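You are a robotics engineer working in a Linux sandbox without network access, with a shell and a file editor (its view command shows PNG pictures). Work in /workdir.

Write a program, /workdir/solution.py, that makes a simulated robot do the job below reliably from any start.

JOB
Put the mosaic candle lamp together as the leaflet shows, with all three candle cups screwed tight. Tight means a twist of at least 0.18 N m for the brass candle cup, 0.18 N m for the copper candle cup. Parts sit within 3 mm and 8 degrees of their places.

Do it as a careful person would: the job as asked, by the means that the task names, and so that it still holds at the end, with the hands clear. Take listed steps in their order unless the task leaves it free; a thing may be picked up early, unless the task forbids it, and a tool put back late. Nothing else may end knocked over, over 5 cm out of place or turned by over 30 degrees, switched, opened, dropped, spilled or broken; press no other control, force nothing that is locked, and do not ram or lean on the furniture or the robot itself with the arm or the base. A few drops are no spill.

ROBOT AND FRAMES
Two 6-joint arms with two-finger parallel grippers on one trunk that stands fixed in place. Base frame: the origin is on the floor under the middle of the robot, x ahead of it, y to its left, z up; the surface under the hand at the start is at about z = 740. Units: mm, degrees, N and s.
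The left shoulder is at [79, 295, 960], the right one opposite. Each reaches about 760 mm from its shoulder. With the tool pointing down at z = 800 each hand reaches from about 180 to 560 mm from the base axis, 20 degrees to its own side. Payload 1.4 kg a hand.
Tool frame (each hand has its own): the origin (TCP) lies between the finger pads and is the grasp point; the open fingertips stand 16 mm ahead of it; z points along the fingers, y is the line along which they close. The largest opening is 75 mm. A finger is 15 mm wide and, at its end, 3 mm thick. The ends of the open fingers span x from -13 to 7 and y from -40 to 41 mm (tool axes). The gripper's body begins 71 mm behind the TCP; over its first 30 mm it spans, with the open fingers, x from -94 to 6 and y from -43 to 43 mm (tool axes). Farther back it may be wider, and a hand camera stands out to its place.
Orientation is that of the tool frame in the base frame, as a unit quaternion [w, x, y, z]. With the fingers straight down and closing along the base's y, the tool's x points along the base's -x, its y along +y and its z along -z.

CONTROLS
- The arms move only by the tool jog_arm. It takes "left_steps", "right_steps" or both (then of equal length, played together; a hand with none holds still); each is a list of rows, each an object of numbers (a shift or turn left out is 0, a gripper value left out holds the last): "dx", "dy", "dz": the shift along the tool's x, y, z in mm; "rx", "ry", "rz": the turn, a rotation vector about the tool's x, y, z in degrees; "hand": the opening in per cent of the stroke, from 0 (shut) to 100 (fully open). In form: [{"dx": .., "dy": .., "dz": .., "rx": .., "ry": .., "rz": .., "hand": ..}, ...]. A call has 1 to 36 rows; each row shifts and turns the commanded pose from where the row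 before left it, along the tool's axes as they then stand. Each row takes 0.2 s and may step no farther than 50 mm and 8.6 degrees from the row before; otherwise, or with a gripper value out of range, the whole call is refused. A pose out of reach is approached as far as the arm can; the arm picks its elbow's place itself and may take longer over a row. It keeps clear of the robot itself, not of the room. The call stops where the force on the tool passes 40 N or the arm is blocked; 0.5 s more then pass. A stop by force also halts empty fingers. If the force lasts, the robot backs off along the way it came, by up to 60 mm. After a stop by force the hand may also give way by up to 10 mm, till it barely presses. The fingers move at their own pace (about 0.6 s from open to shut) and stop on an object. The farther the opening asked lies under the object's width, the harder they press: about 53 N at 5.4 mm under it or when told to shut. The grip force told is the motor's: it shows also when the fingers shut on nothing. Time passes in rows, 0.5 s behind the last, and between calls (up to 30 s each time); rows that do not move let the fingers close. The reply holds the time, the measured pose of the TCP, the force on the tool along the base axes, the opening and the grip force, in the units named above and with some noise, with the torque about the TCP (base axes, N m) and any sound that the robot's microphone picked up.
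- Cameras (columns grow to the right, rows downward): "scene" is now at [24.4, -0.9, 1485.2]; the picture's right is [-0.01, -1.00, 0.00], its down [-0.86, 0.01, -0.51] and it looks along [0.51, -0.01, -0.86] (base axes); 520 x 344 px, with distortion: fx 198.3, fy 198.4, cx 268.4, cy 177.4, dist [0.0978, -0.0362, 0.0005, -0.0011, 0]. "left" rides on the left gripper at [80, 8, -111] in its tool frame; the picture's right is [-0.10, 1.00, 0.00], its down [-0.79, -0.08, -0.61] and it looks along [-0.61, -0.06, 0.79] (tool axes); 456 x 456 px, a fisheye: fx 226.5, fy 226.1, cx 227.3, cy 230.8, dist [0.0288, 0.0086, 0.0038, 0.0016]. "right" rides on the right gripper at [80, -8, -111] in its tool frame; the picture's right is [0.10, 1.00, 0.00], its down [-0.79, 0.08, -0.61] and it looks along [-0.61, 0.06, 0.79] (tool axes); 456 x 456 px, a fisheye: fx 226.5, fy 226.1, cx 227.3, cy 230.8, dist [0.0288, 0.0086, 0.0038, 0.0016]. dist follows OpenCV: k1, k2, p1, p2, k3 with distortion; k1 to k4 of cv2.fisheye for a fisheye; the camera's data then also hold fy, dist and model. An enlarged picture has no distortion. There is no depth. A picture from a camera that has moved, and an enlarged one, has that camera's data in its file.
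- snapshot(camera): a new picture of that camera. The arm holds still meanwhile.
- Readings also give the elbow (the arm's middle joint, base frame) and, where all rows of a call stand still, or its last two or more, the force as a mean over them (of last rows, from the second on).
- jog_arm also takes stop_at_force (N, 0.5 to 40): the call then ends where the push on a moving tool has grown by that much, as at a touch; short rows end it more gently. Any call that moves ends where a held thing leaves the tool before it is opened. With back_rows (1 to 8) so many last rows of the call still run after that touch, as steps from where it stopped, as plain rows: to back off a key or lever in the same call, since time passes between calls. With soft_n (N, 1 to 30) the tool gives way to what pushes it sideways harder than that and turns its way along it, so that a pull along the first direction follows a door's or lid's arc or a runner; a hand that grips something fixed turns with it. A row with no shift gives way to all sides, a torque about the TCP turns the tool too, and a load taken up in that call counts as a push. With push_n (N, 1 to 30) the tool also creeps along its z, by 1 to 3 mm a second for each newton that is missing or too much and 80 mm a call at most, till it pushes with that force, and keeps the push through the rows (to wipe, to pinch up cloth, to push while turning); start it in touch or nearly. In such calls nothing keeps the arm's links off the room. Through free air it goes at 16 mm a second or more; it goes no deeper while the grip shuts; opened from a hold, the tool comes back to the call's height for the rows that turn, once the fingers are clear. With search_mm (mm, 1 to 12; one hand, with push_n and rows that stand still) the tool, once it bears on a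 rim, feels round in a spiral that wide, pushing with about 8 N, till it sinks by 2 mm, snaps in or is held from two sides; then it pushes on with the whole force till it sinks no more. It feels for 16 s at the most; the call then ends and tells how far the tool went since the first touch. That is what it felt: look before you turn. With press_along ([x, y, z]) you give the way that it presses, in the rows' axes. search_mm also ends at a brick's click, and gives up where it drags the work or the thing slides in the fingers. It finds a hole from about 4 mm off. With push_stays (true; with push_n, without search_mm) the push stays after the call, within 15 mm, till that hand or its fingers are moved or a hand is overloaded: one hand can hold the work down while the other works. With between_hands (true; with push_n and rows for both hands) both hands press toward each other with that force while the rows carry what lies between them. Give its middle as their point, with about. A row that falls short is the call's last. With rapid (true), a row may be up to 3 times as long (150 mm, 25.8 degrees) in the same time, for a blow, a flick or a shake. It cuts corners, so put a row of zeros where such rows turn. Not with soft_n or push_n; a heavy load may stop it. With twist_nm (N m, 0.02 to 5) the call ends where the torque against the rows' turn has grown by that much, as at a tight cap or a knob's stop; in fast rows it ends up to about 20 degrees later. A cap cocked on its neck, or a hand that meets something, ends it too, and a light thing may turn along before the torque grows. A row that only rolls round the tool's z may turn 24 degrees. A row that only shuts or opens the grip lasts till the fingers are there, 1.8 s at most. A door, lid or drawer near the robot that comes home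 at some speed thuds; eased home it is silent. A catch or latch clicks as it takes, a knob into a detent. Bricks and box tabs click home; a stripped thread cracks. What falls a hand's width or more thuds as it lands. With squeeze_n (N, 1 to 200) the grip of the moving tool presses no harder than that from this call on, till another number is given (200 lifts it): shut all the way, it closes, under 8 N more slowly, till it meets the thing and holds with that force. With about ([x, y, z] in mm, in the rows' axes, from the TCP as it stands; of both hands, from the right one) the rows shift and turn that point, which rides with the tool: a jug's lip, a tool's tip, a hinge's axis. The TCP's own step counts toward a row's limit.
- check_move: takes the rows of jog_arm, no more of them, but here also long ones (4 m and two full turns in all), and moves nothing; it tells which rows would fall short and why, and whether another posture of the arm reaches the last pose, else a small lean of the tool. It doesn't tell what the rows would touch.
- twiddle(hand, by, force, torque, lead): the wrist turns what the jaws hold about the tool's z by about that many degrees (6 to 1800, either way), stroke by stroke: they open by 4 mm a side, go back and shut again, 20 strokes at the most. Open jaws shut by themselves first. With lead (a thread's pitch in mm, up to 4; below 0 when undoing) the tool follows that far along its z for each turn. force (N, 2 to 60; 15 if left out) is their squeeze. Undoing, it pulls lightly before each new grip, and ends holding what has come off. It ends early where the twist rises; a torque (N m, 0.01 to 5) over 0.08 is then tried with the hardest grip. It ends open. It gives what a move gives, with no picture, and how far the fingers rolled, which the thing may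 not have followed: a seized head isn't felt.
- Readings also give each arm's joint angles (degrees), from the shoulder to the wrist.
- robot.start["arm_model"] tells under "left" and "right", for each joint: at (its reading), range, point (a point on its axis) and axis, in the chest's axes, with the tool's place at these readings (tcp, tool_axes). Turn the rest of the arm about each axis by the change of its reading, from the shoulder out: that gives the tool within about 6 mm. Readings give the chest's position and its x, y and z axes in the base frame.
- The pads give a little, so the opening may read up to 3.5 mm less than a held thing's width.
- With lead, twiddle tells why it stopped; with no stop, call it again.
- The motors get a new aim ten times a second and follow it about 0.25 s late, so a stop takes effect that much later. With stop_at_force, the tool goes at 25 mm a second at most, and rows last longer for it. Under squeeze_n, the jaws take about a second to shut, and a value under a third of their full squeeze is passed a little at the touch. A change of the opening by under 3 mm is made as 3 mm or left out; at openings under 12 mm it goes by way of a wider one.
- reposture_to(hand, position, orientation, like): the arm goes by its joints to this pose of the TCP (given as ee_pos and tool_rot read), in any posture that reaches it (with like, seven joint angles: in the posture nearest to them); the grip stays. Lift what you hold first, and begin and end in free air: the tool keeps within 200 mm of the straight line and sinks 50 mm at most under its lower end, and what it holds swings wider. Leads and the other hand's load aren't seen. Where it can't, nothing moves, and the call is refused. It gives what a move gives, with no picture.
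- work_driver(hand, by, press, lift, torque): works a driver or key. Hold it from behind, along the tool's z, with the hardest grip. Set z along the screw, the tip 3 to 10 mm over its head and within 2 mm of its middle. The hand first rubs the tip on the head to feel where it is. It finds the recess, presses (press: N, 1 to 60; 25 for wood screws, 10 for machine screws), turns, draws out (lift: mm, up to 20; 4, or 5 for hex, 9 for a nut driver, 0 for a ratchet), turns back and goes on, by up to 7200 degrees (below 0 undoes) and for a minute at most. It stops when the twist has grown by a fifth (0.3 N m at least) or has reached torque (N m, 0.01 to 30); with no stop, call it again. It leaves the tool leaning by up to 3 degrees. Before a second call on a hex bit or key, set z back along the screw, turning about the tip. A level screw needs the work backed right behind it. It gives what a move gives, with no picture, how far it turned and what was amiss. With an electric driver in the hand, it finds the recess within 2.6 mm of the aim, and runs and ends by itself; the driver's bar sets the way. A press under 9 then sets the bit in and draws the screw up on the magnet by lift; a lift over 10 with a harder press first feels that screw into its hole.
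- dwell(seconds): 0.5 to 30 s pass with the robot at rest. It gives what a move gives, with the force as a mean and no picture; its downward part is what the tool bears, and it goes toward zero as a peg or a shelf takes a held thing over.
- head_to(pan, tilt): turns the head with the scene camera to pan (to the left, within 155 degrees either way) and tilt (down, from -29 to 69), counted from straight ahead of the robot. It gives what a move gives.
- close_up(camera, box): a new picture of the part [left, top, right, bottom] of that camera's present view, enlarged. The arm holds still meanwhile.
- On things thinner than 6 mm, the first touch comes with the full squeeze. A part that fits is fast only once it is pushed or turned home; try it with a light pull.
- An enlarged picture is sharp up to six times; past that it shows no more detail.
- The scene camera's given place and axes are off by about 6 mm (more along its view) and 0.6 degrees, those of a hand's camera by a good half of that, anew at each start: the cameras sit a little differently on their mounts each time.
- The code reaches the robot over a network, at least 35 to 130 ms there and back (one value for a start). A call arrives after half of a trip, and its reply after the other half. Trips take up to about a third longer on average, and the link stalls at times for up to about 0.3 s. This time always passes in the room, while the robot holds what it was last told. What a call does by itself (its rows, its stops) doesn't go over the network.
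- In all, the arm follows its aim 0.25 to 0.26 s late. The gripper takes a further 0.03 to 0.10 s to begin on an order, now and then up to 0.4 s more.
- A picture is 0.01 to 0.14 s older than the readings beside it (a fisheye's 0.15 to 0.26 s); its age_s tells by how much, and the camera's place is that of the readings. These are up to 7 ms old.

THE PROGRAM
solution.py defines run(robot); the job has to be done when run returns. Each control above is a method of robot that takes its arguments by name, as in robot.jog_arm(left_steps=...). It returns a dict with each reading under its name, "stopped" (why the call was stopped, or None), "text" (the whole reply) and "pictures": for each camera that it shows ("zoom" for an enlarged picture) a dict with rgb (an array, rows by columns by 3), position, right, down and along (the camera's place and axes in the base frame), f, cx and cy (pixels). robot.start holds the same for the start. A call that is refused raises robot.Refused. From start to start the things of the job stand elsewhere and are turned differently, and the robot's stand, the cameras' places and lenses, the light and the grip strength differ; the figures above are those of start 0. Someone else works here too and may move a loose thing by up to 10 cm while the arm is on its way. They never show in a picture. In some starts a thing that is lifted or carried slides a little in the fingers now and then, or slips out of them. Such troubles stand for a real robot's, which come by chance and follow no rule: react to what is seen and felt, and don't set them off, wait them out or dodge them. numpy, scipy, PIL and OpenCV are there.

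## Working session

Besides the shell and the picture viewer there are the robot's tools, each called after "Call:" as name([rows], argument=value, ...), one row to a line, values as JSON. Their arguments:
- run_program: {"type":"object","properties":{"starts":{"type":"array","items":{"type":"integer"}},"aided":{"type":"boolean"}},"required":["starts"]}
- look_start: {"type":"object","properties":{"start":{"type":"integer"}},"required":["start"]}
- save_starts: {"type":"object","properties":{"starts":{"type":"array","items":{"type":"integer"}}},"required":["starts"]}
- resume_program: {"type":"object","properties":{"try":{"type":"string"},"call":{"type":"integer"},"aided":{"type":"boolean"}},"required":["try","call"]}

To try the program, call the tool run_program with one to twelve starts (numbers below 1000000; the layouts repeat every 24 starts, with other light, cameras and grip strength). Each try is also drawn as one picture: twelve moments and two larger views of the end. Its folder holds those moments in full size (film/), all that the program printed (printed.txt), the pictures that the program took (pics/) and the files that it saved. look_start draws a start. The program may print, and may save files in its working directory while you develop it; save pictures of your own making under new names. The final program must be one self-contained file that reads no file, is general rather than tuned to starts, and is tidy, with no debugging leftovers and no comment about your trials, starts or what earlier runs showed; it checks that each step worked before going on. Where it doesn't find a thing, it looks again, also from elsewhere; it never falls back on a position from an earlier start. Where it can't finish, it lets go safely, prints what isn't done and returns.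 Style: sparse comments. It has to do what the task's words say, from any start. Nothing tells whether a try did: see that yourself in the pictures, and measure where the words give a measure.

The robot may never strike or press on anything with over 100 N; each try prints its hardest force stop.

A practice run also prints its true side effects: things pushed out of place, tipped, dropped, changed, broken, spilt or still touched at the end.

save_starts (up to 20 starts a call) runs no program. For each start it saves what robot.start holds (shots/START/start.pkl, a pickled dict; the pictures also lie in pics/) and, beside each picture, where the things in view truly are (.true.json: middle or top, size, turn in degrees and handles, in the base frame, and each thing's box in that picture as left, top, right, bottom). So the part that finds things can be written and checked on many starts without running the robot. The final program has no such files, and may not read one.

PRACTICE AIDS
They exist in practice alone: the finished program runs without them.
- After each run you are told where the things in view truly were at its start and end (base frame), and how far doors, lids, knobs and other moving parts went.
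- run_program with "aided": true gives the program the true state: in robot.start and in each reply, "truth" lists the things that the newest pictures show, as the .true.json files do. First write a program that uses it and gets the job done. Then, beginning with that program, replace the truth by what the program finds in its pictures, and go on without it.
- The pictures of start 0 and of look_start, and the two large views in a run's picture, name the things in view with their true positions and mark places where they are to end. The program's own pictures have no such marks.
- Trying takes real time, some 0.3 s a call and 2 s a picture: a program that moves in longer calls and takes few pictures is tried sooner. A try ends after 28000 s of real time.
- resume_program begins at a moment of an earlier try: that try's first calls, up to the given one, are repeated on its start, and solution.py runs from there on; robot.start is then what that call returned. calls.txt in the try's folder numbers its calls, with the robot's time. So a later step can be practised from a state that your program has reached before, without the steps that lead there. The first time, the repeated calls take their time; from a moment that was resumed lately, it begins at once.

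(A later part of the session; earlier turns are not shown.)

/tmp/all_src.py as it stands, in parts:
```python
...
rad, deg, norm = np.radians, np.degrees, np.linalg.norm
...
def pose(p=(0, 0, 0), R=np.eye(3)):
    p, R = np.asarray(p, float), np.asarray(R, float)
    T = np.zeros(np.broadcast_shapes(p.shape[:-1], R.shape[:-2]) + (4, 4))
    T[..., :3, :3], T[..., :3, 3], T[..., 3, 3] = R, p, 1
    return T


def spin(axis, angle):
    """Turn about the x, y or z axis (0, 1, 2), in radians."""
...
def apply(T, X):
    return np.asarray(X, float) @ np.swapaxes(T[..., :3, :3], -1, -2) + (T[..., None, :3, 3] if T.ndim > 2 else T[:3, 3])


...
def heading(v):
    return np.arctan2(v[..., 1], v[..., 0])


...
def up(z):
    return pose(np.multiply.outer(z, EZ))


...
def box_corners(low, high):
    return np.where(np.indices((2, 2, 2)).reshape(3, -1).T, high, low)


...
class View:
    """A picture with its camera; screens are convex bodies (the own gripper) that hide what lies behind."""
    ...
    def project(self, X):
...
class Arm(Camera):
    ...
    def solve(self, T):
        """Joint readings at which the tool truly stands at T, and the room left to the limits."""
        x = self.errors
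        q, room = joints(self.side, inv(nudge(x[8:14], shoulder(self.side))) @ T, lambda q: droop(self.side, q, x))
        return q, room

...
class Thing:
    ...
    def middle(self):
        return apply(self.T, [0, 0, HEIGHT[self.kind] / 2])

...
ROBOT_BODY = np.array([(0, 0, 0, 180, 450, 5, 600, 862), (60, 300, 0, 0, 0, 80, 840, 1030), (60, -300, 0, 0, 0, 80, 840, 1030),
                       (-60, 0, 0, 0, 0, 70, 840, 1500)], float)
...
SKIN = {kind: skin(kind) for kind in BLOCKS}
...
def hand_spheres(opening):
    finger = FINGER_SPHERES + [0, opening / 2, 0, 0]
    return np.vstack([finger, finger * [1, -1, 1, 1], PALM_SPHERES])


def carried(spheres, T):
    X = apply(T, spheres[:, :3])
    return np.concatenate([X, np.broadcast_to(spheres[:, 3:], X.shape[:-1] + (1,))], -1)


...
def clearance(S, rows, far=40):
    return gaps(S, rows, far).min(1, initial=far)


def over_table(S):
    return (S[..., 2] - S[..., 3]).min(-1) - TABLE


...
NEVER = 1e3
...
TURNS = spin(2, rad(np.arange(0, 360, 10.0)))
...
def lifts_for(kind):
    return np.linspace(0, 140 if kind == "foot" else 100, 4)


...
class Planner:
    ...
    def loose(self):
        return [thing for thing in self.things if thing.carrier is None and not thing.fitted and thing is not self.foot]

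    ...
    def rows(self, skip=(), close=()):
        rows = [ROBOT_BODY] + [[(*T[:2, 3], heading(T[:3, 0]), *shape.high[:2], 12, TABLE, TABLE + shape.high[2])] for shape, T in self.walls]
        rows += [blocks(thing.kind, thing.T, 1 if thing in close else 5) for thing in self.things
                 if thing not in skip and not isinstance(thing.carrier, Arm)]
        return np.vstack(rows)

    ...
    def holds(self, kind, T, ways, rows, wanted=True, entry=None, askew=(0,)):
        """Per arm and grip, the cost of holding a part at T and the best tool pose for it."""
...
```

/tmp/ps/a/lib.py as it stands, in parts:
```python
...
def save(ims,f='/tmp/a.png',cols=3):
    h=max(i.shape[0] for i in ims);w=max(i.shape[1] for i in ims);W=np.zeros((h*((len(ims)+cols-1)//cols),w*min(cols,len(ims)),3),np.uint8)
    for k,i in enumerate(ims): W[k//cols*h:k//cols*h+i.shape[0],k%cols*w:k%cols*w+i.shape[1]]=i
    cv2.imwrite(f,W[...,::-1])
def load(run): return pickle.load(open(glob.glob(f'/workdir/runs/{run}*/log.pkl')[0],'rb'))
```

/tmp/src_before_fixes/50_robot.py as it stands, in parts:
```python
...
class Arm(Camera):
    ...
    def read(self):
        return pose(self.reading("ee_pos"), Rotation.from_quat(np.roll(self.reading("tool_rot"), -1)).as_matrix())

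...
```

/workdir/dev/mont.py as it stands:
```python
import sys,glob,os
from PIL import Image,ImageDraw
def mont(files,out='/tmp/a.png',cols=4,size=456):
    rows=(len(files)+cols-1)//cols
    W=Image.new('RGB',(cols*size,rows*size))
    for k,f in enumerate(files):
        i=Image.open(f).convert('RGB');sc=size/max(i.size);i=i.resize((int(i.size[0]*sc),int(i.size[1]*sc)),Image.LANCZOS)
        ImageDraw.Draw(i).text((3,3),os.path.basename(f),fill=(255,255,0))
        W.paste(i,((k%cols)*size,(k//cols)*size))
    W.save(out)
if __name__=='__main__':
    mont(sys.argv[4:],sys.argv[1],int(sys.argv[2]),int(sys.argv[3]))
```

```bash
cd /workdir && grep -E "TROUBLE|CRASH|GAVE|DONE|STOP|SURVEY" runs/029_start*/notes.txt | grep -v "it sank and" | cut -c10-130 | uniq -c -f2; cat dev/lib.py; cat dev/exp.py
```

```text
      1 start14/notes.txt:SURVEY 11 17 missing []
      1 start14/notes.txt:DONE
      1 start15/notes.txt:SURVEY 11 17 missing []
      1 start15/notes.txt:DONE
      1 start16/notes.txt:SURVEY 11 17 missing []
      1 start16/notes.txt:TROUBLE 500 the brass cup lies the other way round
      1 start16/notes.txt:DONE
      1 start17/notes.txt:SURVEY 11 17 missing []
      1 start17/notes.txt:TROUBLE 61 the brass bell is not where it was
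      1 start17/notes.txt:SURVEY 73 17 missing []
      2 start17/notes.txt:TROUBLE 572 the brass cup lies the other way round
      1 start17/notes.txt:DONE
      1 start18/notes.txt:SURVEY 11 17 missing []
     17 start18/notes.txt:TROUBLE 343 no way to move the brass pan
      1 start19/notes.txt:SURVEY 11 17 missing []
      1 start19/notes.txt:   STOP 260 jog_arm stopped in row 6 (right hand): the force on the tool passed its limit at 40 N (the 
      1 start19/notes.txt:   STOP 279 jog_arm stopped in row 8 (left hand): the held thing left the tool; the commanded pose is n
      1 start19/notes.txt:TROUBLE 279 the brass bell has slipped
      1 start19/notes.txt:SURVEY 289 17 missing []
      1 start19/notes.txt:TROUBLE 861 the brass cup lies the other way round
      1 start19/notes.txt:DONE
      1 start27/notes.txt:SURVEY 11 17 missing []
      1 start27/notes.txt:TROUBLE 448 the brass cup lies the other way round
      1 start27/notes.txt:DONE
      1 start34/notes.txt:SURVEY 11 17 missing []
      1 start34/notes.txt:TROUBLE 131 the hand missed the brass foot
      1 start34/notes.txt:TROUBLE 137 the brass foot is not where it was
      1 start34/notes.txt:SURVEY 147 17 missing []
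      1 start34/notes.txt:TROUBLE 975 the brass cup is not in its place
      1 start34/notes.txt:SURVEY 998 16 missing ['brass cup']
      1 start34/notes.txt:TROUBLE 998 no brass cup is to be seen
      1 start34/notes.txt:SURVEY 1021 16 missing ['brass cup']
      1 start34/notes.txt:TROUBLE 1021 no brass cup is to be seen
      1 start34/notes.txt:SURVEY 1044 16 missing ['brass cup']
      1 start34/notes.txt:TROUBLE 1044 no brass cup is to be seen
      1 start34/notes.txt:SURVEY 1067 16 missing ['brass cup']
      1 start34/notes.txt:TROUBLE 1067 no brass cup is to be seen
      1 start34/notes.txt:SURVEY 1090 16 missing ['brass cup']
      1 start34/notes.txt:TROUBLE 1090 no brass cup is to be seen
      1 start34/notes.txt:SURVEY 1113 16 missing ['brass cup']
      1 start34/notes.txt:TROUBLE 1113 no brass cup is to be seen
      1 start34/notes.txt:SURVEY 1136 16 missing ['brass cup']
      1 start34/notes.txt:TROUBLE 1136 no brass cup is to be seen
      1 start34/notes.txt:SURVEY 1159 16 missing ['brass cup']
      1 start34/notes.txt:TROUBLE 1159 no brass cup is to be seen
      1 start34/notes.txt:SURVEY 1182 16 missing ['brass cup']
      1 start34/notes.txt:TROUBLE 1182 no brass cup is to be seen
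      1 start34/notes.txt:SURVEY 1205 16 missing ['brass cup']
      1 start34/notes.txt:TROUBLE 1205 no brass cup is to be seen
      1 start34/notes.txt:SURVEY 1228 16 missing ['brass cup']
      1 start34/notes.txt:TROUBLE 1228 no brass cup is to be seen
      1 start34/notes.txt:SURVEY 1251 16 missing ['brass cup']
      1 start34/notes.txt:TROUBLE 1251 no brass cup is to be seen
      1 start34/notes.txt:SURVEY 1274 16 missing ['brass cup']
      1 start34/notes.txt:TROUBLE 1274 no brass cup is to be seen
      1 start34/notes.txt:SURVEY 1297 16 missing ['brass cup']
      1 start34/notes.txt:TROUBLE 1297 no brass cup is to be seen
      1 start34/notes.txt:SURVEY 1320 16 missing ['brass cup']
      2 start34/notes.txt:TROUBLE 1320 no brass cup is to be seen
import glob,pickle,os,sys
_file=os.path.join(os.path.dirname(os.path.abspath(__file__)),'all_src.py')
if os.path.exists(_file): _src=open(_file).read()
else:
    _src=''.join(open(f).read() for f in sorted(glob.glob('/workdir/src/*.py')));_file='/tmp/all_src.py';open(_file,'w').write(_src)
exec(compile(_src,_file,'exec'))
np.set_printoptions(precision=2,suppress=True,linewidth=170)
def kind_of(n): return [k for k in ('pan','ball','bell','column','cup','candle','shade','foot','bar') if k in n and 'leaflet' not in n].__add__([None])[0]
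def tool_of(r,h):
    w,x,y,z=r[h+'_tool_rot'];return pose(r[h+'_ee_pos'],Rotation.from_quat([x,y,z,w]).as_matrix())
def true_pose(t):
    k=kind_of(t['name']);T=pose([*t['centre'][:2],740.])@spin(2,rad(t['yaw']))
    return T
def draw(v,bodies,others=(),sc=2,im=None,col=(255,0,255)):
    if im is None: im=cv2.resize(v.rgb,None,fx=sc,fy=sc,interpolation=cv2.INTER_CUBIC)
    E=outline(v,bodies,others)
    for u in v.project(E[:,:3]): cv2.circle(im,tuple(np.round(((u+.5)*sc-.5)*16).astype(int)),16,col,-1,cv2.LINE_AA,4)
    return im
def moved(M,B): return [(s,M@T) for s,T in B]
def crop(im,u,n=640):
    x=int(np.clip(u[0]-n/2,0,max(0,im.shape[1]-n)));y=int(np.clip(u[1]-n/2,0,max(0,im.shape[0]-n)));return im[y:y+n,x:x+n]
def save(ims,f='/tmp/a.png',cols=3):
    h=max(i.shape[0] for i in ims);w=max(i.shape[1] for i in ims);W=np.zeros((h*((len(ims)+cols-1)//cols),w*min(cols,len(ims)),3),np.uint8)
    for k,i in enumerate(ims): W[k//cols*h:k//cols*h+i.shape[0],k%cols*w:k%cols*w+i.shape[1]]=i
    cv2.imwrite(f,W[...,::-1])
def load(run): return pickle.load(open(glob.glob(f'/workdir/runs/{run}*/log.pkl')[0],'rb'))
from lib import *
import json,time
class Tap:
    def __init__(s,robot): s.robot=robot;s.times=[];s.t0=time.time();s.start=robot.start;s.Refused=robot.Refused;s.log=[('start',{},robot.start)];s.truth=robot.start.get('truth')
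    def __getattr__(s,n):
        def f(**k):
            t0=time.time();r=getattr(s.robot,n)(**k);s.times.append((n,time.time()-t0));s.log.append((n,k,{**r,'pictures':{c:{a:b for a,b in v.items() if a!='rgb'} for c,v in r.get('pictures',{}).items()}}));s.truth=r.get('truth') or s.truth
            if r.get('stopped'): say('   STOP',len(s.log)-1,n,r['stopped'])
            return r
        return f
    def save(s): say('TIMES total %.0f cpu %.0f'%(time.time()-s.t0,time.process_time()),{n:(sum(m==n for m,t in s.times),round(sum(t for m,t in s.times if m==n))) for n in dict(s.times)});pickle.dump(s.log,open('log.pkl','wb'))
def say(*a):
    with open('notes.txt','a') as f: print(*a,file=f)
def things_from_truth(rig,truth):
    out=[]
    for t in truth:
        k=kind_of(t['name']);seat=HERE;x=[*t['centre'][:2],rad(t['yaw'])]
        if k=='cup': seat=up(13.5)@spin(1,rad(88))@up(-17)
        th=Thing(rig.belief,k,t['name'].split()[0],x,seat,(.6,.6,.02));out.append(th)
    return out
def tw(v): return np.r_[v[:3],deg(v[3:])].round(2)
def show(name,views,bodies,M=HERE,others=()):
    save([draw(v,moved(M,bodies),others,sc=1.5) for v in views],name+'.png')
def freeze(rig,th,name='state'):
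    tap=rig.robot;rig.robot=None;pickle.dump((rig,th),open(name+'.pkl','wb'));rig.robot=tap;say('FROZEN',name,'at call',len(tap.log)-1)
def thaw(tap,path):
    rig,th=pickle.load(open(path,'rb'));rig.robot=tap;return rig,th
class X:
    def __init__(s,rig,th): s.rig,s.th,s.b,s.tap=rig,th,rig.belief,rig.robot
    def near(s,kind,p=(0,0)): return min([t for t in s.th if t.kind==kind],key=lambda t:norm(t.T[:2,3]-p))
    def look(s,arm,t,name,search=0,bodies=None,pts=None,pivot=None,learn=True):
        v=arm.close_up(t.corners(search+4) if pts is None else pts);B=bodies or t.bodies
        oth=[x for o in s.th if o is not t and (bodies is None or o.carrier is not t) for x in o.bodies]
        f=sight(s.b,[v],t,B,t.middle if pivot is None else pivot,oth,search);show(name,[v],B,f.M,oth)
        say('look',name,'%.2f'%f.match,tw(f.lesson[2]),'sd',tw(np.sqrt(np.diag(f.cov))))
        if f.match>.4 and learn: s.b.learn(*f.lesson)
        return f
    def held(s,arm,t,name,sd=(2,2,2,.03,.03,.03)):
        v=arm.close_up(t.corners(5));f=Fit([v],t.bodies,t.middle,sd,4);show(name,[v],t.bodies,f.M);say('held',name,'%.2f'%f.match,tw(twist(f.M,t.middle)))
        if f.match>.4: t.seat=inv(arm.tool)@f.M@t.T
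    def go(s,arm,T):
        q,room=arm.solve(T);assert room>1,(room,deg(q));arm.sweep([q])
    def truth(s,k): return [(t['centre'],t['yaw'],t['tilt']) for t in s.tap.truth if k in t['name']]
    def state(s,arm,T,tag=''): say(tag,'miss',tw(twist(arm.tool@inv(T),T[:3,3])),'F',arm.reading('wrist_force'),arm.reading('ft_torque'),'gap',arm.gap)
```

```bash
cd /workdir && python3 dev/why.py 029_start18 05; python3 dev/mont.py /tmp/m.png 3 520 runs/029_start18/pics/00[7-9]_zoom.png runs/029_start18/pics/01[0-2]_zoom.png; ls runs/029_start18/film; ls shots | head -30
```

```text
[('shade', 700, -194, 0), ('cup', 636, 28, 88), ('candle', 415, 107, 0), ('candle', 483, 130, 0), ('column', 280, -12, 0), ('candle', 518, -230, 0), ('foot', 280, -12, 0), ('cup', 263, -280, 88), ('pan', 279, 81, 0), ('pan', 324, 226, 0), ('pan', 678, 102, 0), ('shade', 464, -420, 0), ('bell', 280, -12, 0), ('shade', 616, -90, 0), ('cup', 392, -193, 88), ('ball', 280, -12, 0), ('bar', 279, -14, 0)] bar 90.0
brass pan [324. 226. 746.] pick [(0, 0, 2.3, '-89/0'), (0, 1, 2.3, '80/-29'), (0, 4, 2.3, '-79/42'), (0, 5, 2.3, '-59/15'), (0, 6, 2.3, '80/-14'), (0, 7, 2.3, '-79/50'), (0, 10, 2.3, '-79/30'), (1, 1, 7.5, '-59/-29')]
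brass pan [324. 226. 746.] pick, no loose [(0, 0, 2.3, '-89/0'), (0, 1, 2.3, '80/-29'), (0, 4, 2.3, '-79/42'), (0, 5, 2.3, '-59/15'), (0, 6, 2.3, '80/-14'), (0, 7, 2.3, '-79/50'), (0, 10, 2.3, '-79/30'), (1, 1, 6.2, '-59/-29')]
brass pan [324. 226. 746.] pick, nothing [(0, 0, 2.3, '-89/0'), (0, 1, 2.3, '80/-29'), (0, 4, 2.3, '50/42'), (0, 5, 2.3, '-59/15'), (0, 6, 2.3, '-79/-14'), (0, 7, 2.3, '-79/50'), (0, 10, 2.3, '-79/30'), (1, 1, 6.2, '-59/-29')]
brass pan [678. 102. 746.] pick []
brass pan [678. 102. 746.] pick, no loose []
brass pan [678. 102. 746.] pick, nothing []
target [ 278. -109.  854.] [(0, 0, 4.6, '39/0'), (0, 5, 3.1, '-60/15'), (0, 6, 4.1, '39/-14'), (0, 10, 3.1, '-110/30'), (1, 0, 3.1, '-50/0'), (1, 5, 3.1, '-30/15'), (1, 6, 3.1, '139/-14'), (1, 10, 3.1, '39/30')]
00_0s.png
01_38s.png
02_55s.png
03_82s.png
04_112s.png
05_140s.png
06_165s.png
07_205s.png
08_259s.png
09_326s.png
10_382s.png
11_459s.png
0
1
10
11
12
13
14
15
16
17
18
19
2
3
4
5
6
7
8
9
```

View /tmp/m.png

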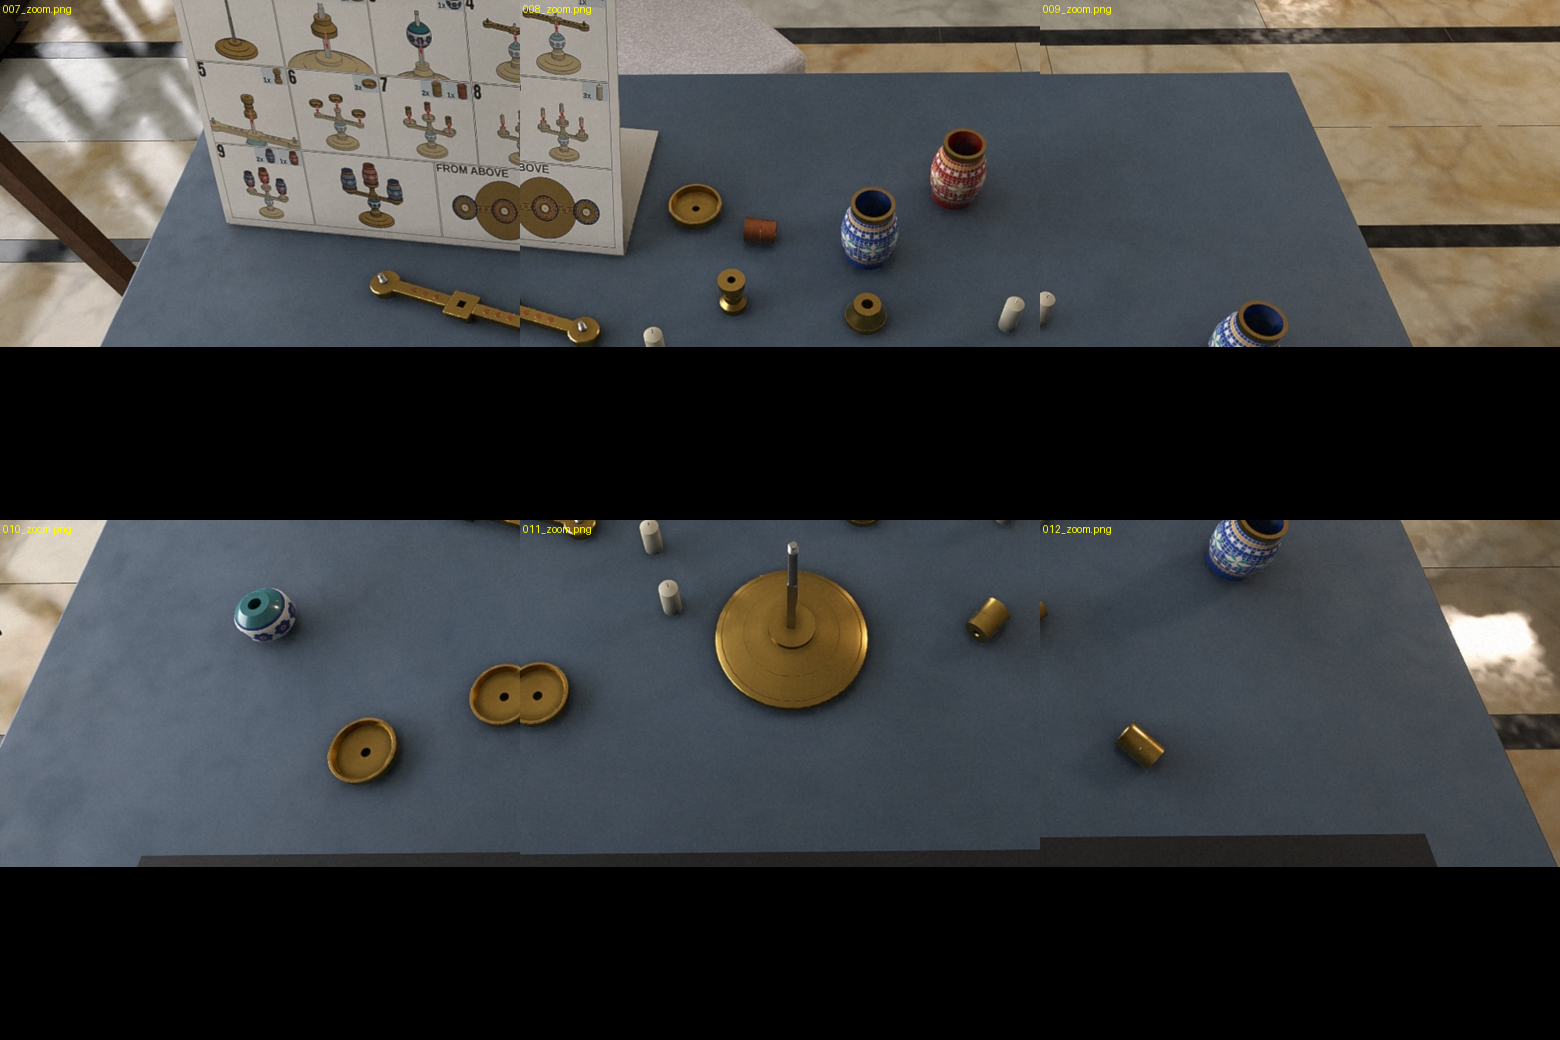

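```bash
cd /workdir && python3 dev/mont.py /tmp/m.png 3 520 runs/029_start18/film/00_0s.png runs/029_start18/film/05_140s.png runs/029_start18/pics/006_scene.png runs/029_start18/pics/000_left.png runs/029_start18/pics/000_right.png runs/028_start13/film/00_0s.png; cat > /tmp/w.py <<'EOF'
import sys;sys.path.insert(0,'/workdir/dev')
from lib import *
import lib
job,_=pickle.load(open('/workdir/runs/029_start18/state_05.pkl','rb'))
print(job.rows(job.things)[4:])
t=[t for t in job.loose() if t.kind=='pan' and t.T[0,3]>600][0]
ways=job.ways(t)
def tl(T): return '%d/%d'%(deg(heading(-T[:3,0])),-deg(np.arcsin(T[2,0])))
c,tools=job.holds('pan',t.T,ways,ROBOT_BODY)
print([(int(a),int(g),float(c[a,g].round(1)),tl(tools[a,g])) for a,g in np.argwhere(c<NEVER)])
for g in ways:
    T=t.T@TURNS@g.T
    for arm in job.rig.arms:
        room=arm.solve(up(lifts_for('pan'))[:,None]@T)[1].min(0)
        if room.max()>-3:
            k=np.flatnonzero(room>-3)
            S=carried(hand_spheres(g.opening),T[k])
            print(arm.name,[(tl(T[i]),round(room[i]),round(c),round(o,1)) for i,c,o in zip(k,clearance(S,job.rows(job.things)),over_table(S))])
EOF
python3 /tmp/w.py
```

```text
[[ 723.25  431.74   -0.11   89.99  265.54   12.    740.   1040.  ]]
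[(0, 4, 2.9, '-19/42'), (0, 7, 2.3, '-29/50')]
left [('0/66', 52, -3, np.float64(-29.8)), ('10/66', 50, 5, np.float64(-29.8)), ('20/66', 42, 14, np.float64(-29.8)), ('30/66', 28, 19, np.float64(-29.8)), ('-69/66', 17, -97, np.float64(-29.8)), ('-59/66', 37, -74, np.float64(-29.8)), ('-49/66', 48, -53, np.float64(-29.8)), ('-39/66', 51, -36, np.float64(-29.8)), ('-29/66', 53, -29, np.float64(-29.8)), ('-19/66', 51, -21, np.float64(-29.8)), ('-9/66', 52, -11, np.float64(-29.8))]
right [('30/66', 6, 19, np.float64(-29.8)), ('40/66', 4, 23, np.float64(-29.8))]
left [('0/72', 44, -1, np.float64(-46.0)), ('10/72', 49, 8, np.float64(-46.0)), ('20/72', 43, 17, np.float64(-46.0)), ('30/72', 32, 20, np.float64(-46.0)), ('40/72', 6, 23, np.float64(-46.0)), ('-69/72', 25, -92, np.float64(-46.0)), ('-59/72', 39, -67, np.float64(-46.0)), ('-49/72', 47, -50, np.float64(-46.0)), ('-39/72', 46, -37, np.float64(-46.0)), ('-29/72', 42, -30, np.float64(-46.0)), ('-19/72', 40, -22, np.float64(-46.0)), ('-9/72', 41, -11, np.float64(-46.0))]
right [('20/72', 13, 17, np.float64(-46.0)), ('30/72', 18, 20, np.float64(-46.0)), ('40/72', 16, 23, np.float64(-46.0)), ('50/72', 8, 28, np.float64(-46.0))]
left [('0/42', 7, -8, np.float64(2.0)), ('-39/42', 0, -69, np.float64(2.0)), ('-29/42', 12, -54, np.float64(2.0)), ('-19/42', 15, -38, np.float64(2.0)), ('-9/42', 14, -21, np.float64(2.0))]
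left [('0/50', 33, -6, np.float64(2.0)), ('10/50', 26, -4, np.float64(2.0)), ('20/50', 11, -1, np.float64(2.0)), ('-49/50', 21, -81, np.float64(2.0)), ('-39/50', 31, -68, np.float64(2.0)), ('-29/50', 36, -52, np.float64(2.0)), ('-19/50', 38, -33, np.float64(2.0)), ('-9/50', 37, -15, np.float64(2.0))]
left [('0/56', 45, -5, np.float64(-2.5)), ('10/56', 38, -1, np.float64(-2.5)), ('20/56', 27, 5, np.float64(-2.5)), ('30/56', 3, 12, np.float64(-2.5)), ('-59/56', 20, -87, np.float64(-2.5)), ('-49/56', 34, -70, np.float64(-2.5)), ('-39/56', 42, -55, np.float64(-2.5)), ('-29/56', 47, -42, np.float64(-2.5)), ('-19/56', 49, -25, np.float64(-2.5)), ('-9/56', 48, -10, np.float64(-2.5))]
left [('0/61', 52, -4, np.float64(-16.2)), ('10/61', 46, 2, np.float64(-16.2)), ('20/61', 36, 9, np.float64(-16.2)), ('30/61', 19, 18, np.float64(-16.2)), ('-69/61', 2, -102, np.float64(-16.2)), ('-59/61', 30, -80, np.float64(-16.2)), ('-49/61', 42, -61, np.float64(-16.2)), ('-39/61', 50, -45, np.float64(-16.2)), ('-29/61', 53, -33, np.float64(-16.2)), ('-19/61', 54, -20, np.float64(-16.2)), ('-9/61', 54, -10, np.float64(-16.2))]
```

View /tmp/m.png

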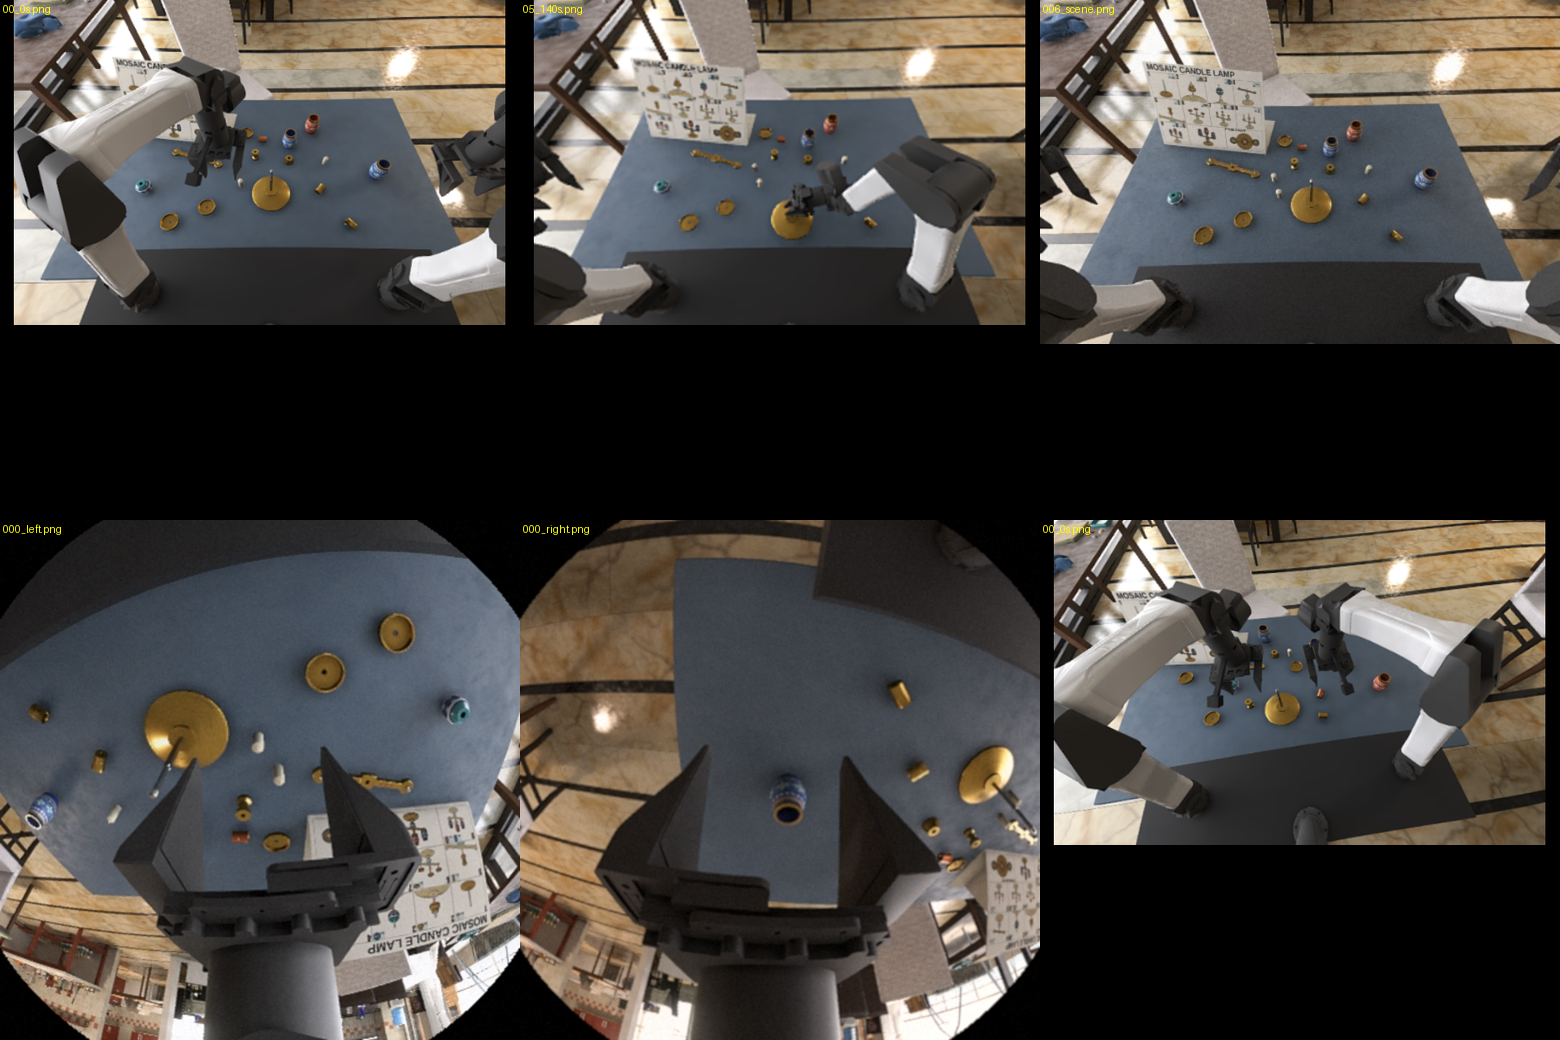

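```bash
cd /workdir && cat > /tmp/w2.py <<'EOF'
import sys;sys.path.insert(0,'/workdir/dev')
from lib import *
import json
from scipy.optimize import least_squares
ims=[]
for run in ('029_start18','028_start13','028_start0','028_start6','028_start9','029_start14'):
    f=sorted(glob.glob('/workdir/runs/%s/pics/*_scene.png'%run))[1]
    im=cv2.imread(f)[...,::-1]
    job,_=pickle.load(open('/workdir/runs/%s/state_00u0.pkl'%run,'rb'))
    L=load(run);n=int(os.path.basename(f)[:3])
    pic=[r['pictures']['scene'] for a,b,r in L[1:12] if a=='snapshot'][0];pic['rgb']=im
    v=View(pic)
    big=cv2.resize(im,None,fx=4,fy=4,interpolation=cv2.INTER_CUBIC)
    shape,T=job.walls[0]
    print(run,apply(T,[[shape.low[0],shape.low[1],0],[shape.low[0],shape.high[1],0]]).round(),shape.high)
    for u in v.project(apply(T,box_corners(shape.low,shape.high))): cv2.circle(big,tuple(((u+.5)*4).astype(int)),4,(255,0,255),-1)
    c=v.project(apply(T,[0,0,100]))*4
    x=int(np.clip(c[0]-390,0,big.shape[1]-780));y=int(np.clip(c[1]-300,0,big.shape[0]-600));print(x,y)
    ims.append(big[y:y+600,x:x+780])
save(ims,'/tmp/m.png',2)
EOF
python3 /tmp/w2.py
```

```text
029_start18 [[604. 178. 740.]
 [664. 706. 740.]] [ 89.99 265.54 300.  ]
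250 156
028_start13 [[616. 214. 740.]
 [659. 698. 740.]] [ 89.98 242.83 300.  ]
283 184
028_start0 [[689. 174. 740.]
 [676. 700. 740.]] [ 89.89 263.08 300.  ]
305 157
028_start6 [[657. 147. 740.]
 [701. 598. 740.]] [ 89.93 226.5  300.  ]
299 105
028_start9 [[659. 201. 740.]
 [659. 713. 740.]] [ 89.5 256.  300. ]
185 114
029_start14 [[701.  44. 740.]
 [706. 569. 740.]] [ 90.   262.63 300.  ]
345 65
```

View /tmp/m.png

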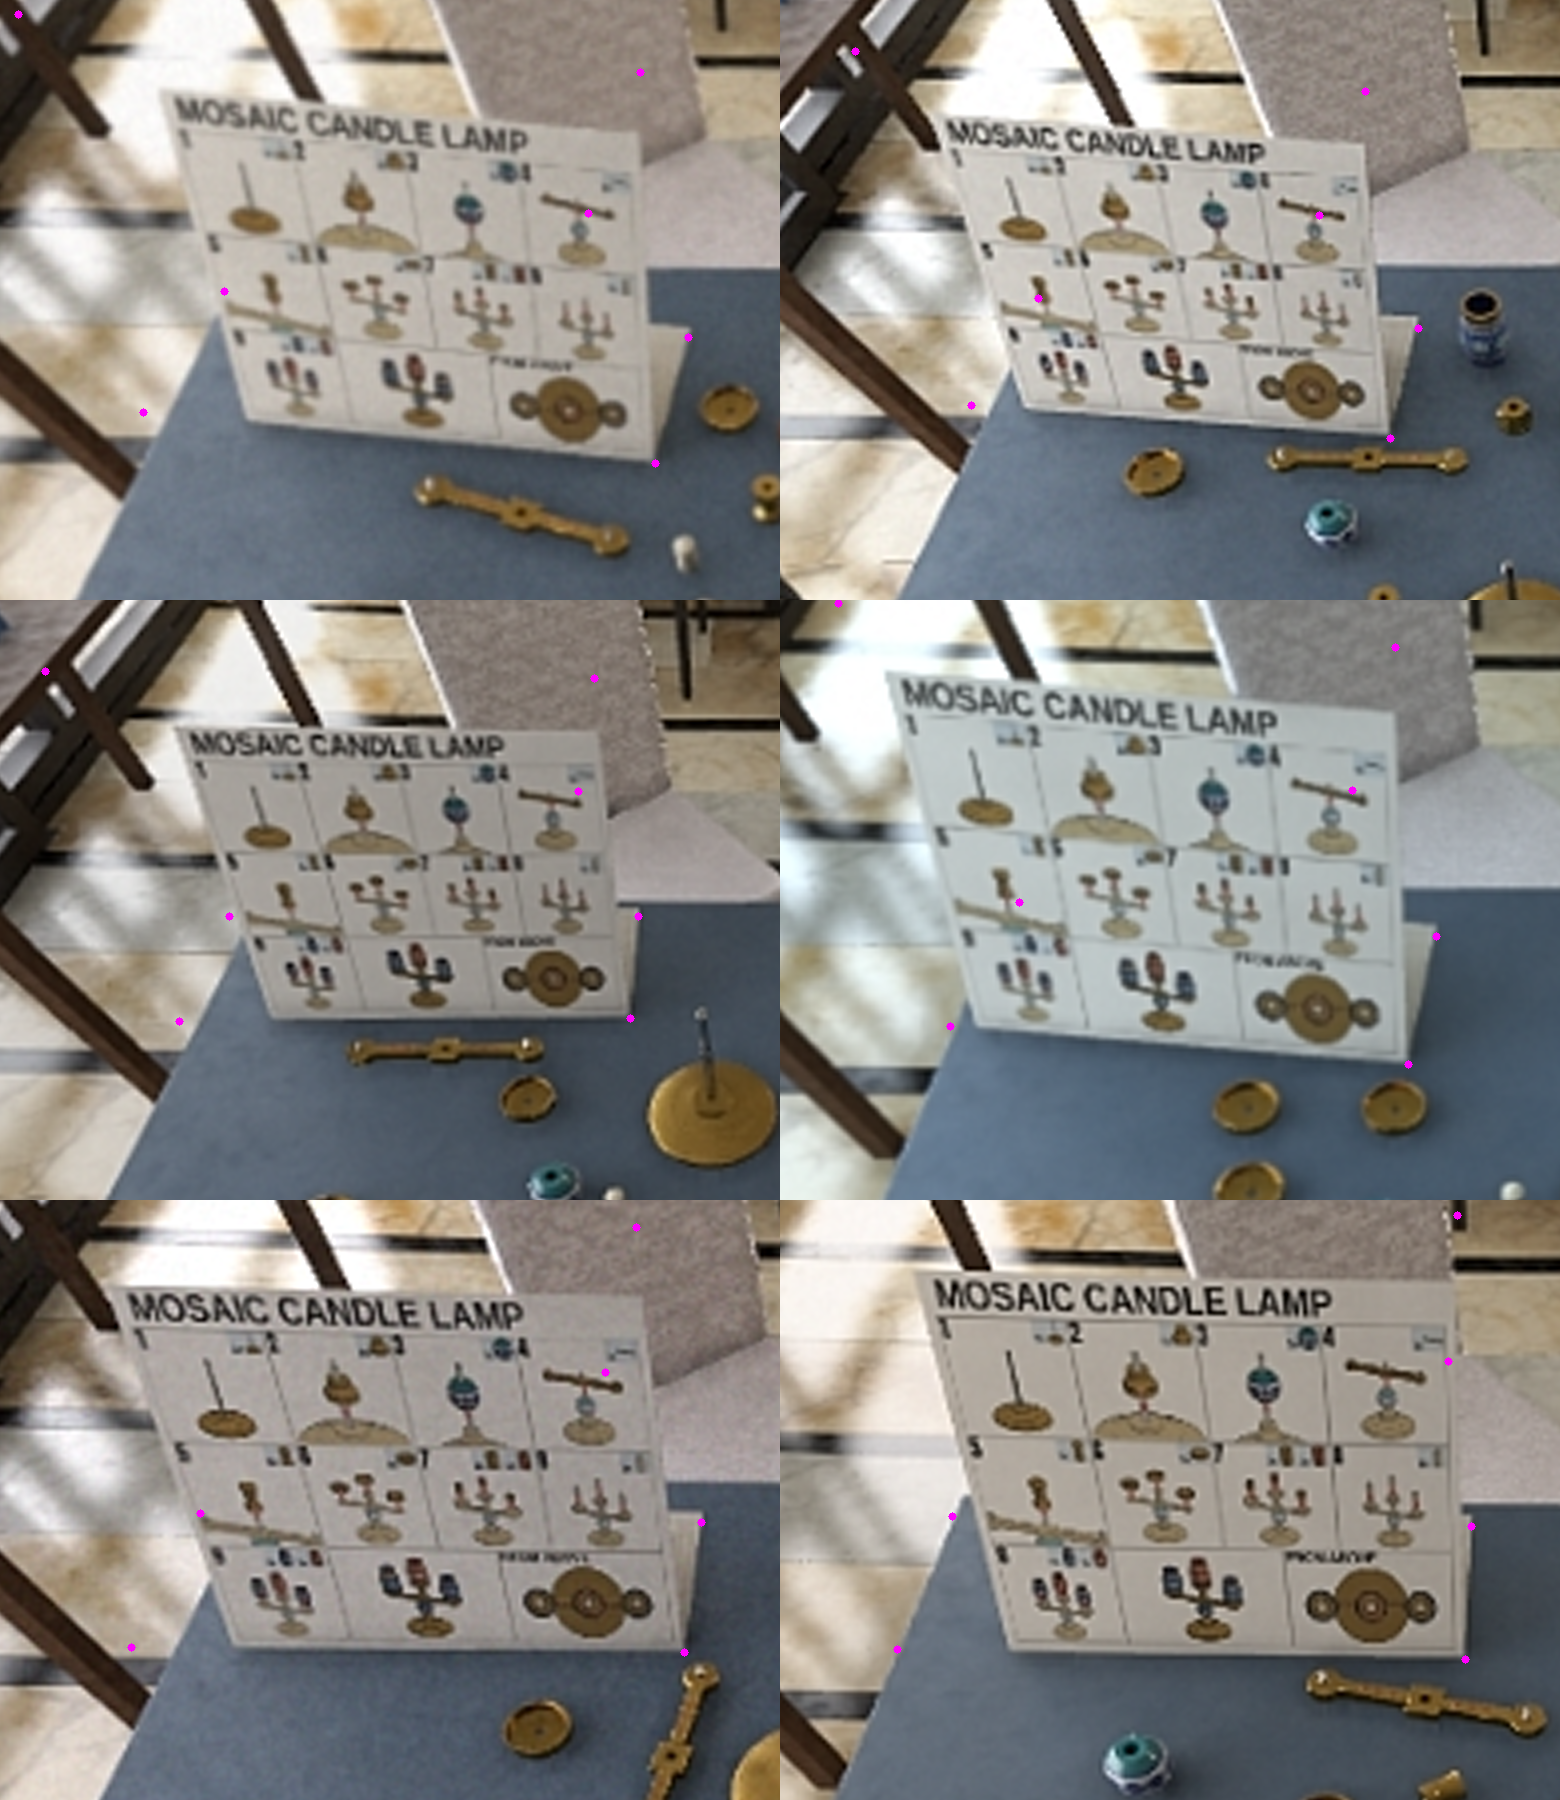

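```bash
cd /workdir && cat > /tmp/w3.py <<'EOF'
import sys;sys.path.insert(0,'/workdir/dev')
from lib import *
from scipy.optimize import least_squares
D={'029_start18':((250,156),[(162,89),(638,131),(247,420),(656,460),(689,327)]),
'028_start13':((283,184),[(155,114),(585,145),(245,407),(609,434),(639,317)]),
'028_start0':((305,157),[(177,126),(600,133),(272,416),(630,417),(638,308)]),
'028_start6':((299,105),[(107,71),(614,112),(198,425),(627,460),(657,326)]),
'028_start9':((185,114),[(112,87),(643,98),(236,444),(684,448),(702,312)]),
'029_start14':((345,65),[(137,71),(676,80),(230,449),(685,455),(691,315)])}
for run,(o,U) in D.items():
    f=sorted(glob.glob('/workdir/runs/%s/pics/*_scene.png'%run))[1]
    L=load(run);pic=[r['pictures']['scene'] for a,b,r in L[1:12] if a=='snapshot'][0];pic['rgb']=cv2.imread(f)
    v=View(pic);U=(np.array(U)+o)/4-.5
    def res(x):
        X=[(x[5],x[3],x[4]),(x[5],0,x[4]),(0,x[3],0),(0,0,0),(x[6],0,0)]
        return (v.project(apply(pose([x[0],x[1],740])@spin(2,x[2]),X))-U).ravel()
    r=least_squares(res,[650,180,0,400,250,100,180]);x=r.x
    print(run,x[:2].round(),'yaw %.1f'%deg(x[2]),'W %.0f H %.0f back %.0f base %.0f'%tuple(x[3:]),'len %.0f lean %.1f'%(np.hypot(x[4],x[5]),deg(np.arctan2(x[5],x[4]))),np.abs(r.fun).max().round(2))
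for n in range(20):
    job,_=pickle.load(open(sorted(glob.glob('/workdir/runs/*_start%d/state_00u0.pkl'%n))[-1],'rb'))
    shape,T=job.walls[0]
    rows=job.rows(job.things)[4:]
    near=sorted((round(clearance(carried(SKIN[t.kind],t.T[None]),rows,200)[0]+12),t.kind,*t.middle[:2].round().astype(int).tolist()) for t in job.things)
    print(n,apply(T,[[shape.low[0],shape.low[1],0],[shape.low[0],shape.high[1],0]])[:,:2].round().tolist(),near[:3])
EOF
python3 /tmp/w3.py
```

```text
029_start18 [609. 180.] yaw -6.1 W 422 H 258 back 158 base 192 len 302 lean 31.5 0.69
028_start13 [623. 217.] yaw -4.6 W 422 H 259 back 152 base 193 len 301 lean 30.4 0.22
028_start0 [693. 176.] yaw 1.0 W 423 H 258 back 155 base 192 len 301 lean 30.9 0.28
028_start6 [664. 149.] yaw -5.4 W 425 H 261 back 152 base 190 len 302 lean 30.3 0.21
028_start9 [665. 202.] yaw 0.2 W 419 H 257 back 150 base 188 len 298 lean 30.2 0.2
029_start14 [707.  44.] yaw -0.0 W 424 H 261 back 156 base 191 len 304 lean 30.9 0.38
0 [[689.0, 174.0], [676.0, 700.0]] [(31, 'bar', 636, 380), (90, 'pan', 566, 276), (105, 'foot', 550, 65)]
1 [[707.0, 89.0], [712.0, 629.0]] [(40, 'candle', 659, 87), (77, 'bar', 549, -5), (104, 'pan', 575, 207)]
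2 [[687.0, 208.0], [700.0, 738.0]] [(99, 'column', 709, 95), (103, 'pan', 556, 188), (159, 'bar', 720, 4)]Traceback (most recent call last):
  File "/tmp/w3.py", line 20, in <module>
    job,_=pickle.load(open(sorted(glob.glob('/workdir/runs/*_start%d/state_00u0.pkl'%n))[-1],'rb'))
                           ~~~~~~~~~~~~~~~~~~~~~~~~~~~~~~~~~~~~~~~~~~~~~~~~~~~~~~~~~~~~~^^^^
IndexError: list index out of range
```

```bash
cd /workdir && cat > /tmp/b.py <<'EOF'
import glob,re,collections,numpy as np
D=collections.defaultdict(list)
for f in sorted(glob.glob('runs/02[89]_start*/notes.txt')):
    L=open(f).read().split('\n')
    for i,l in enumerate(L):
        if l.startswith('  inspect'):
            F=[x for x in L[i-5:i] if '_inspect' in x]
            if len(F)==5:
                m=float(re.search(r' m(\d\.\d+)',F[0]).group(1));best=max(float(re.search(r' m(\d\.\d+)',x).group(1)) for x in F[1:])
                D[' '.join(l.split()[2:4])].append((m,best,f.split('/')[1],l.split()[1],F[0].split('[')[1]))
for k,v in D.items():
    m=np.array([x[0] for x in v]);b=np.array([x[1] for x in v])
    print(k,len(v),'base',np.percentile(m,[0,2,10,50]).round(2),'part',np.percentile(b,[0,2,10,50]).round(2))
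    for x in v:
        if x[0]<.55: print('     ',x)
EOF
python3 /tmp/b.py; grep -n -A60 "^TAKE.*cup" runs/029_start34/notes.txt | grep -E "inspect|lower|seek|TROUBLE|TAKE|seat" | tail -40 | cut -c1-220
```

```text
506-  seat True gap 26.0 mid [-2.75  0.87 10.94] lean 85.7
508-  seat True gap 26.0 mid [-1.26 -0.06 11.32] lean 1.0
510-  seat True gap 26.0 mid [-0.64 -0.92 12.1 ] lean 0.7
511-  lower 824 3.0/2.6 3.0/1.5 3.0/4.5 3.0/0.6 3.0/0.8 3.0/0.1 -7.1/-1.7 left 11.2 miss [ 0.91  1.82 11.19  0.69 -0.54 -0.28] F [2.8, 1.8, 0.9]
514:TAKE 827 brass cup [402. 182. 757.] left 49/0 > -132/0 [268. 137. 858.] w 28 cost 11
518-  lower 838 4.0/4.4 4.0/4.2 2.0/1.7 left -0.7 miss [ 0.56  0.75 -0.75  0.21  0.01  0.24] F [-0.9, 0.1, 0.8]
521-  seat True gap 26.3 mid [0.01 0.27 8.92] lean 0.3
523-  seat True gap 26.3 mid [0.36 0.2  8.97] lean 0.9
527-  seat True gap 26.3 mid [0.42 0.44 8.96] lean 0.0
528-  lower 860 2.0/0.4 2.0/2.3 2.0/1.7 2.0/2.3 2.0/1.9 2.0/1.5 2.0/2.3 2.0/2.2 2.0/2.5 2.0/0.3 2.0/1.4 left 0.5 miss [ 0.11  0.35  0.48  0.28 -0.27 -0.13] F [-0.6, 0.8, 4.1]
529-  fit 0861_322_inspect brass cup m0.81 n 269 s7 [ 0.13  0.4  -1.43 -0.99  0.11 -0.39]
534-  inspect 861 brass cup (array([-0.1, -0.5,  3. ]), 0.4)
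536-  fit 0865_328_inspect brass cup m0.86 n 269 s7 [ 0.25  0.68 -0.6  -0.04  0.4  -0.02]
541-  inspect 865 brass cup (array([ 0. , -0.8,  3.8]), 0.4)
546-  fit 0868_334_inspect brass cup m0.83 n 282 s7 [-0.39  0.41 -1.28 -0.21 -0.06  0.83]
551-  inspect 868 brass cup (array([-0.9, -0.1,  3.6]), 0.1)
554-  fit 0876_340_inspect brass cup m0.84 n 249 s7 [ 0.21  0.53 -0.16 -0.15 -0.14 -0.08]
559-  inspect 876 brass cup (array([-0.7,  0.3,  2.6]), 0.0)
562-  fit 0882_346_inspect brass cup m0.85 n 246 s7 [ 0.12  0.33 -0.27 -0.17 -0.02 -0.12]
567-  inspect 882 brass cup (array([-0.6,  0.3,  1.8]), 0.1)
570-  fit 0889_352_inspect brass cup m0.82 n 247 s7 [ 0.05  0.2  -0.08 -0.17 -0.06 -0.21]
604:TAKE 919 brass cup [ 259. -303.  757.] right 19/0 > 145/0 [293. -48. 858.] w 28 cost 11
608-  lower 930 4.0/4.1 4.0/4.0 2.0/2.7 left -1.5 miss [ 1.27  0.14 -1.45  0.03 -0.1   0.13] F [0.2, -0.3, 1.4]
611-  seat True gap 25.7 mid [1.09 0.13 8.34] lean 0.2
613-  seat True gap 25.7 mid [-0.43  0.94  8.42] lean 0.4
617-  seat True gap 25.7 mid [ 1.44 -0.26  8.44] lean 0.4
620-  seat True gap 25.7 mid [ 1.2  -0.25  8.54] lean 0.2
623-  seat True gap 25.7 mid [ 1.34 -0.22  8.56] lean 0.1
624-  lower 960 2.0/0.8 2.0/0.7 2.0/1.8 2.0/2.7 2.0/2.5 2.0/3.3 2.0/0.3 2.0/2.2 2.0/1.8 2.0/1.0 2.0/1.1 2.0/1.3 -2.8/-0.5 left 0.8 miss [ 2.    0.88  0.83  0.16 -0.87  0.05] F [0.9, -1.0, 5.4]
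625-  fit 0961_387_inspect brass cup m0.43 n 301 s7 [-0.44  1.72 -3.54  0.88  0.48  0.25]
630-  inspect 961 brass cup (array([ 1.6, -0.1,  2. ]), 1.1)
633-  fit 0966_394_inspect brass cup m0.81 n 329 s7 [-0.13 -0.17  0.02  0.38 -0.09  0.08]
638-  inspect 966 brass cup None
640-  fit 0969_400_inspect brass cup m0.68 n 389 s7 [ 2.56 -0.34 -0.69  0.41 -0.65  0.87]
645-  inspect 969 brass cup None
647-  fit 0972_406_inspect brass cup m0.70 n 362 s7 [ 0.68  0.67 -0.54  0.15 -0.35  0.33]
652-  inspect 972 brass cup None
654-  fit 0975_412_inspect brass cup m0.70 n 311 s7 [-0.14 -0.41 -1.06  0.17 -0.22 -0.53]
659-  inspect 975 brass cup None
660-TROUBLE 975 the brass cup is not in its place
```

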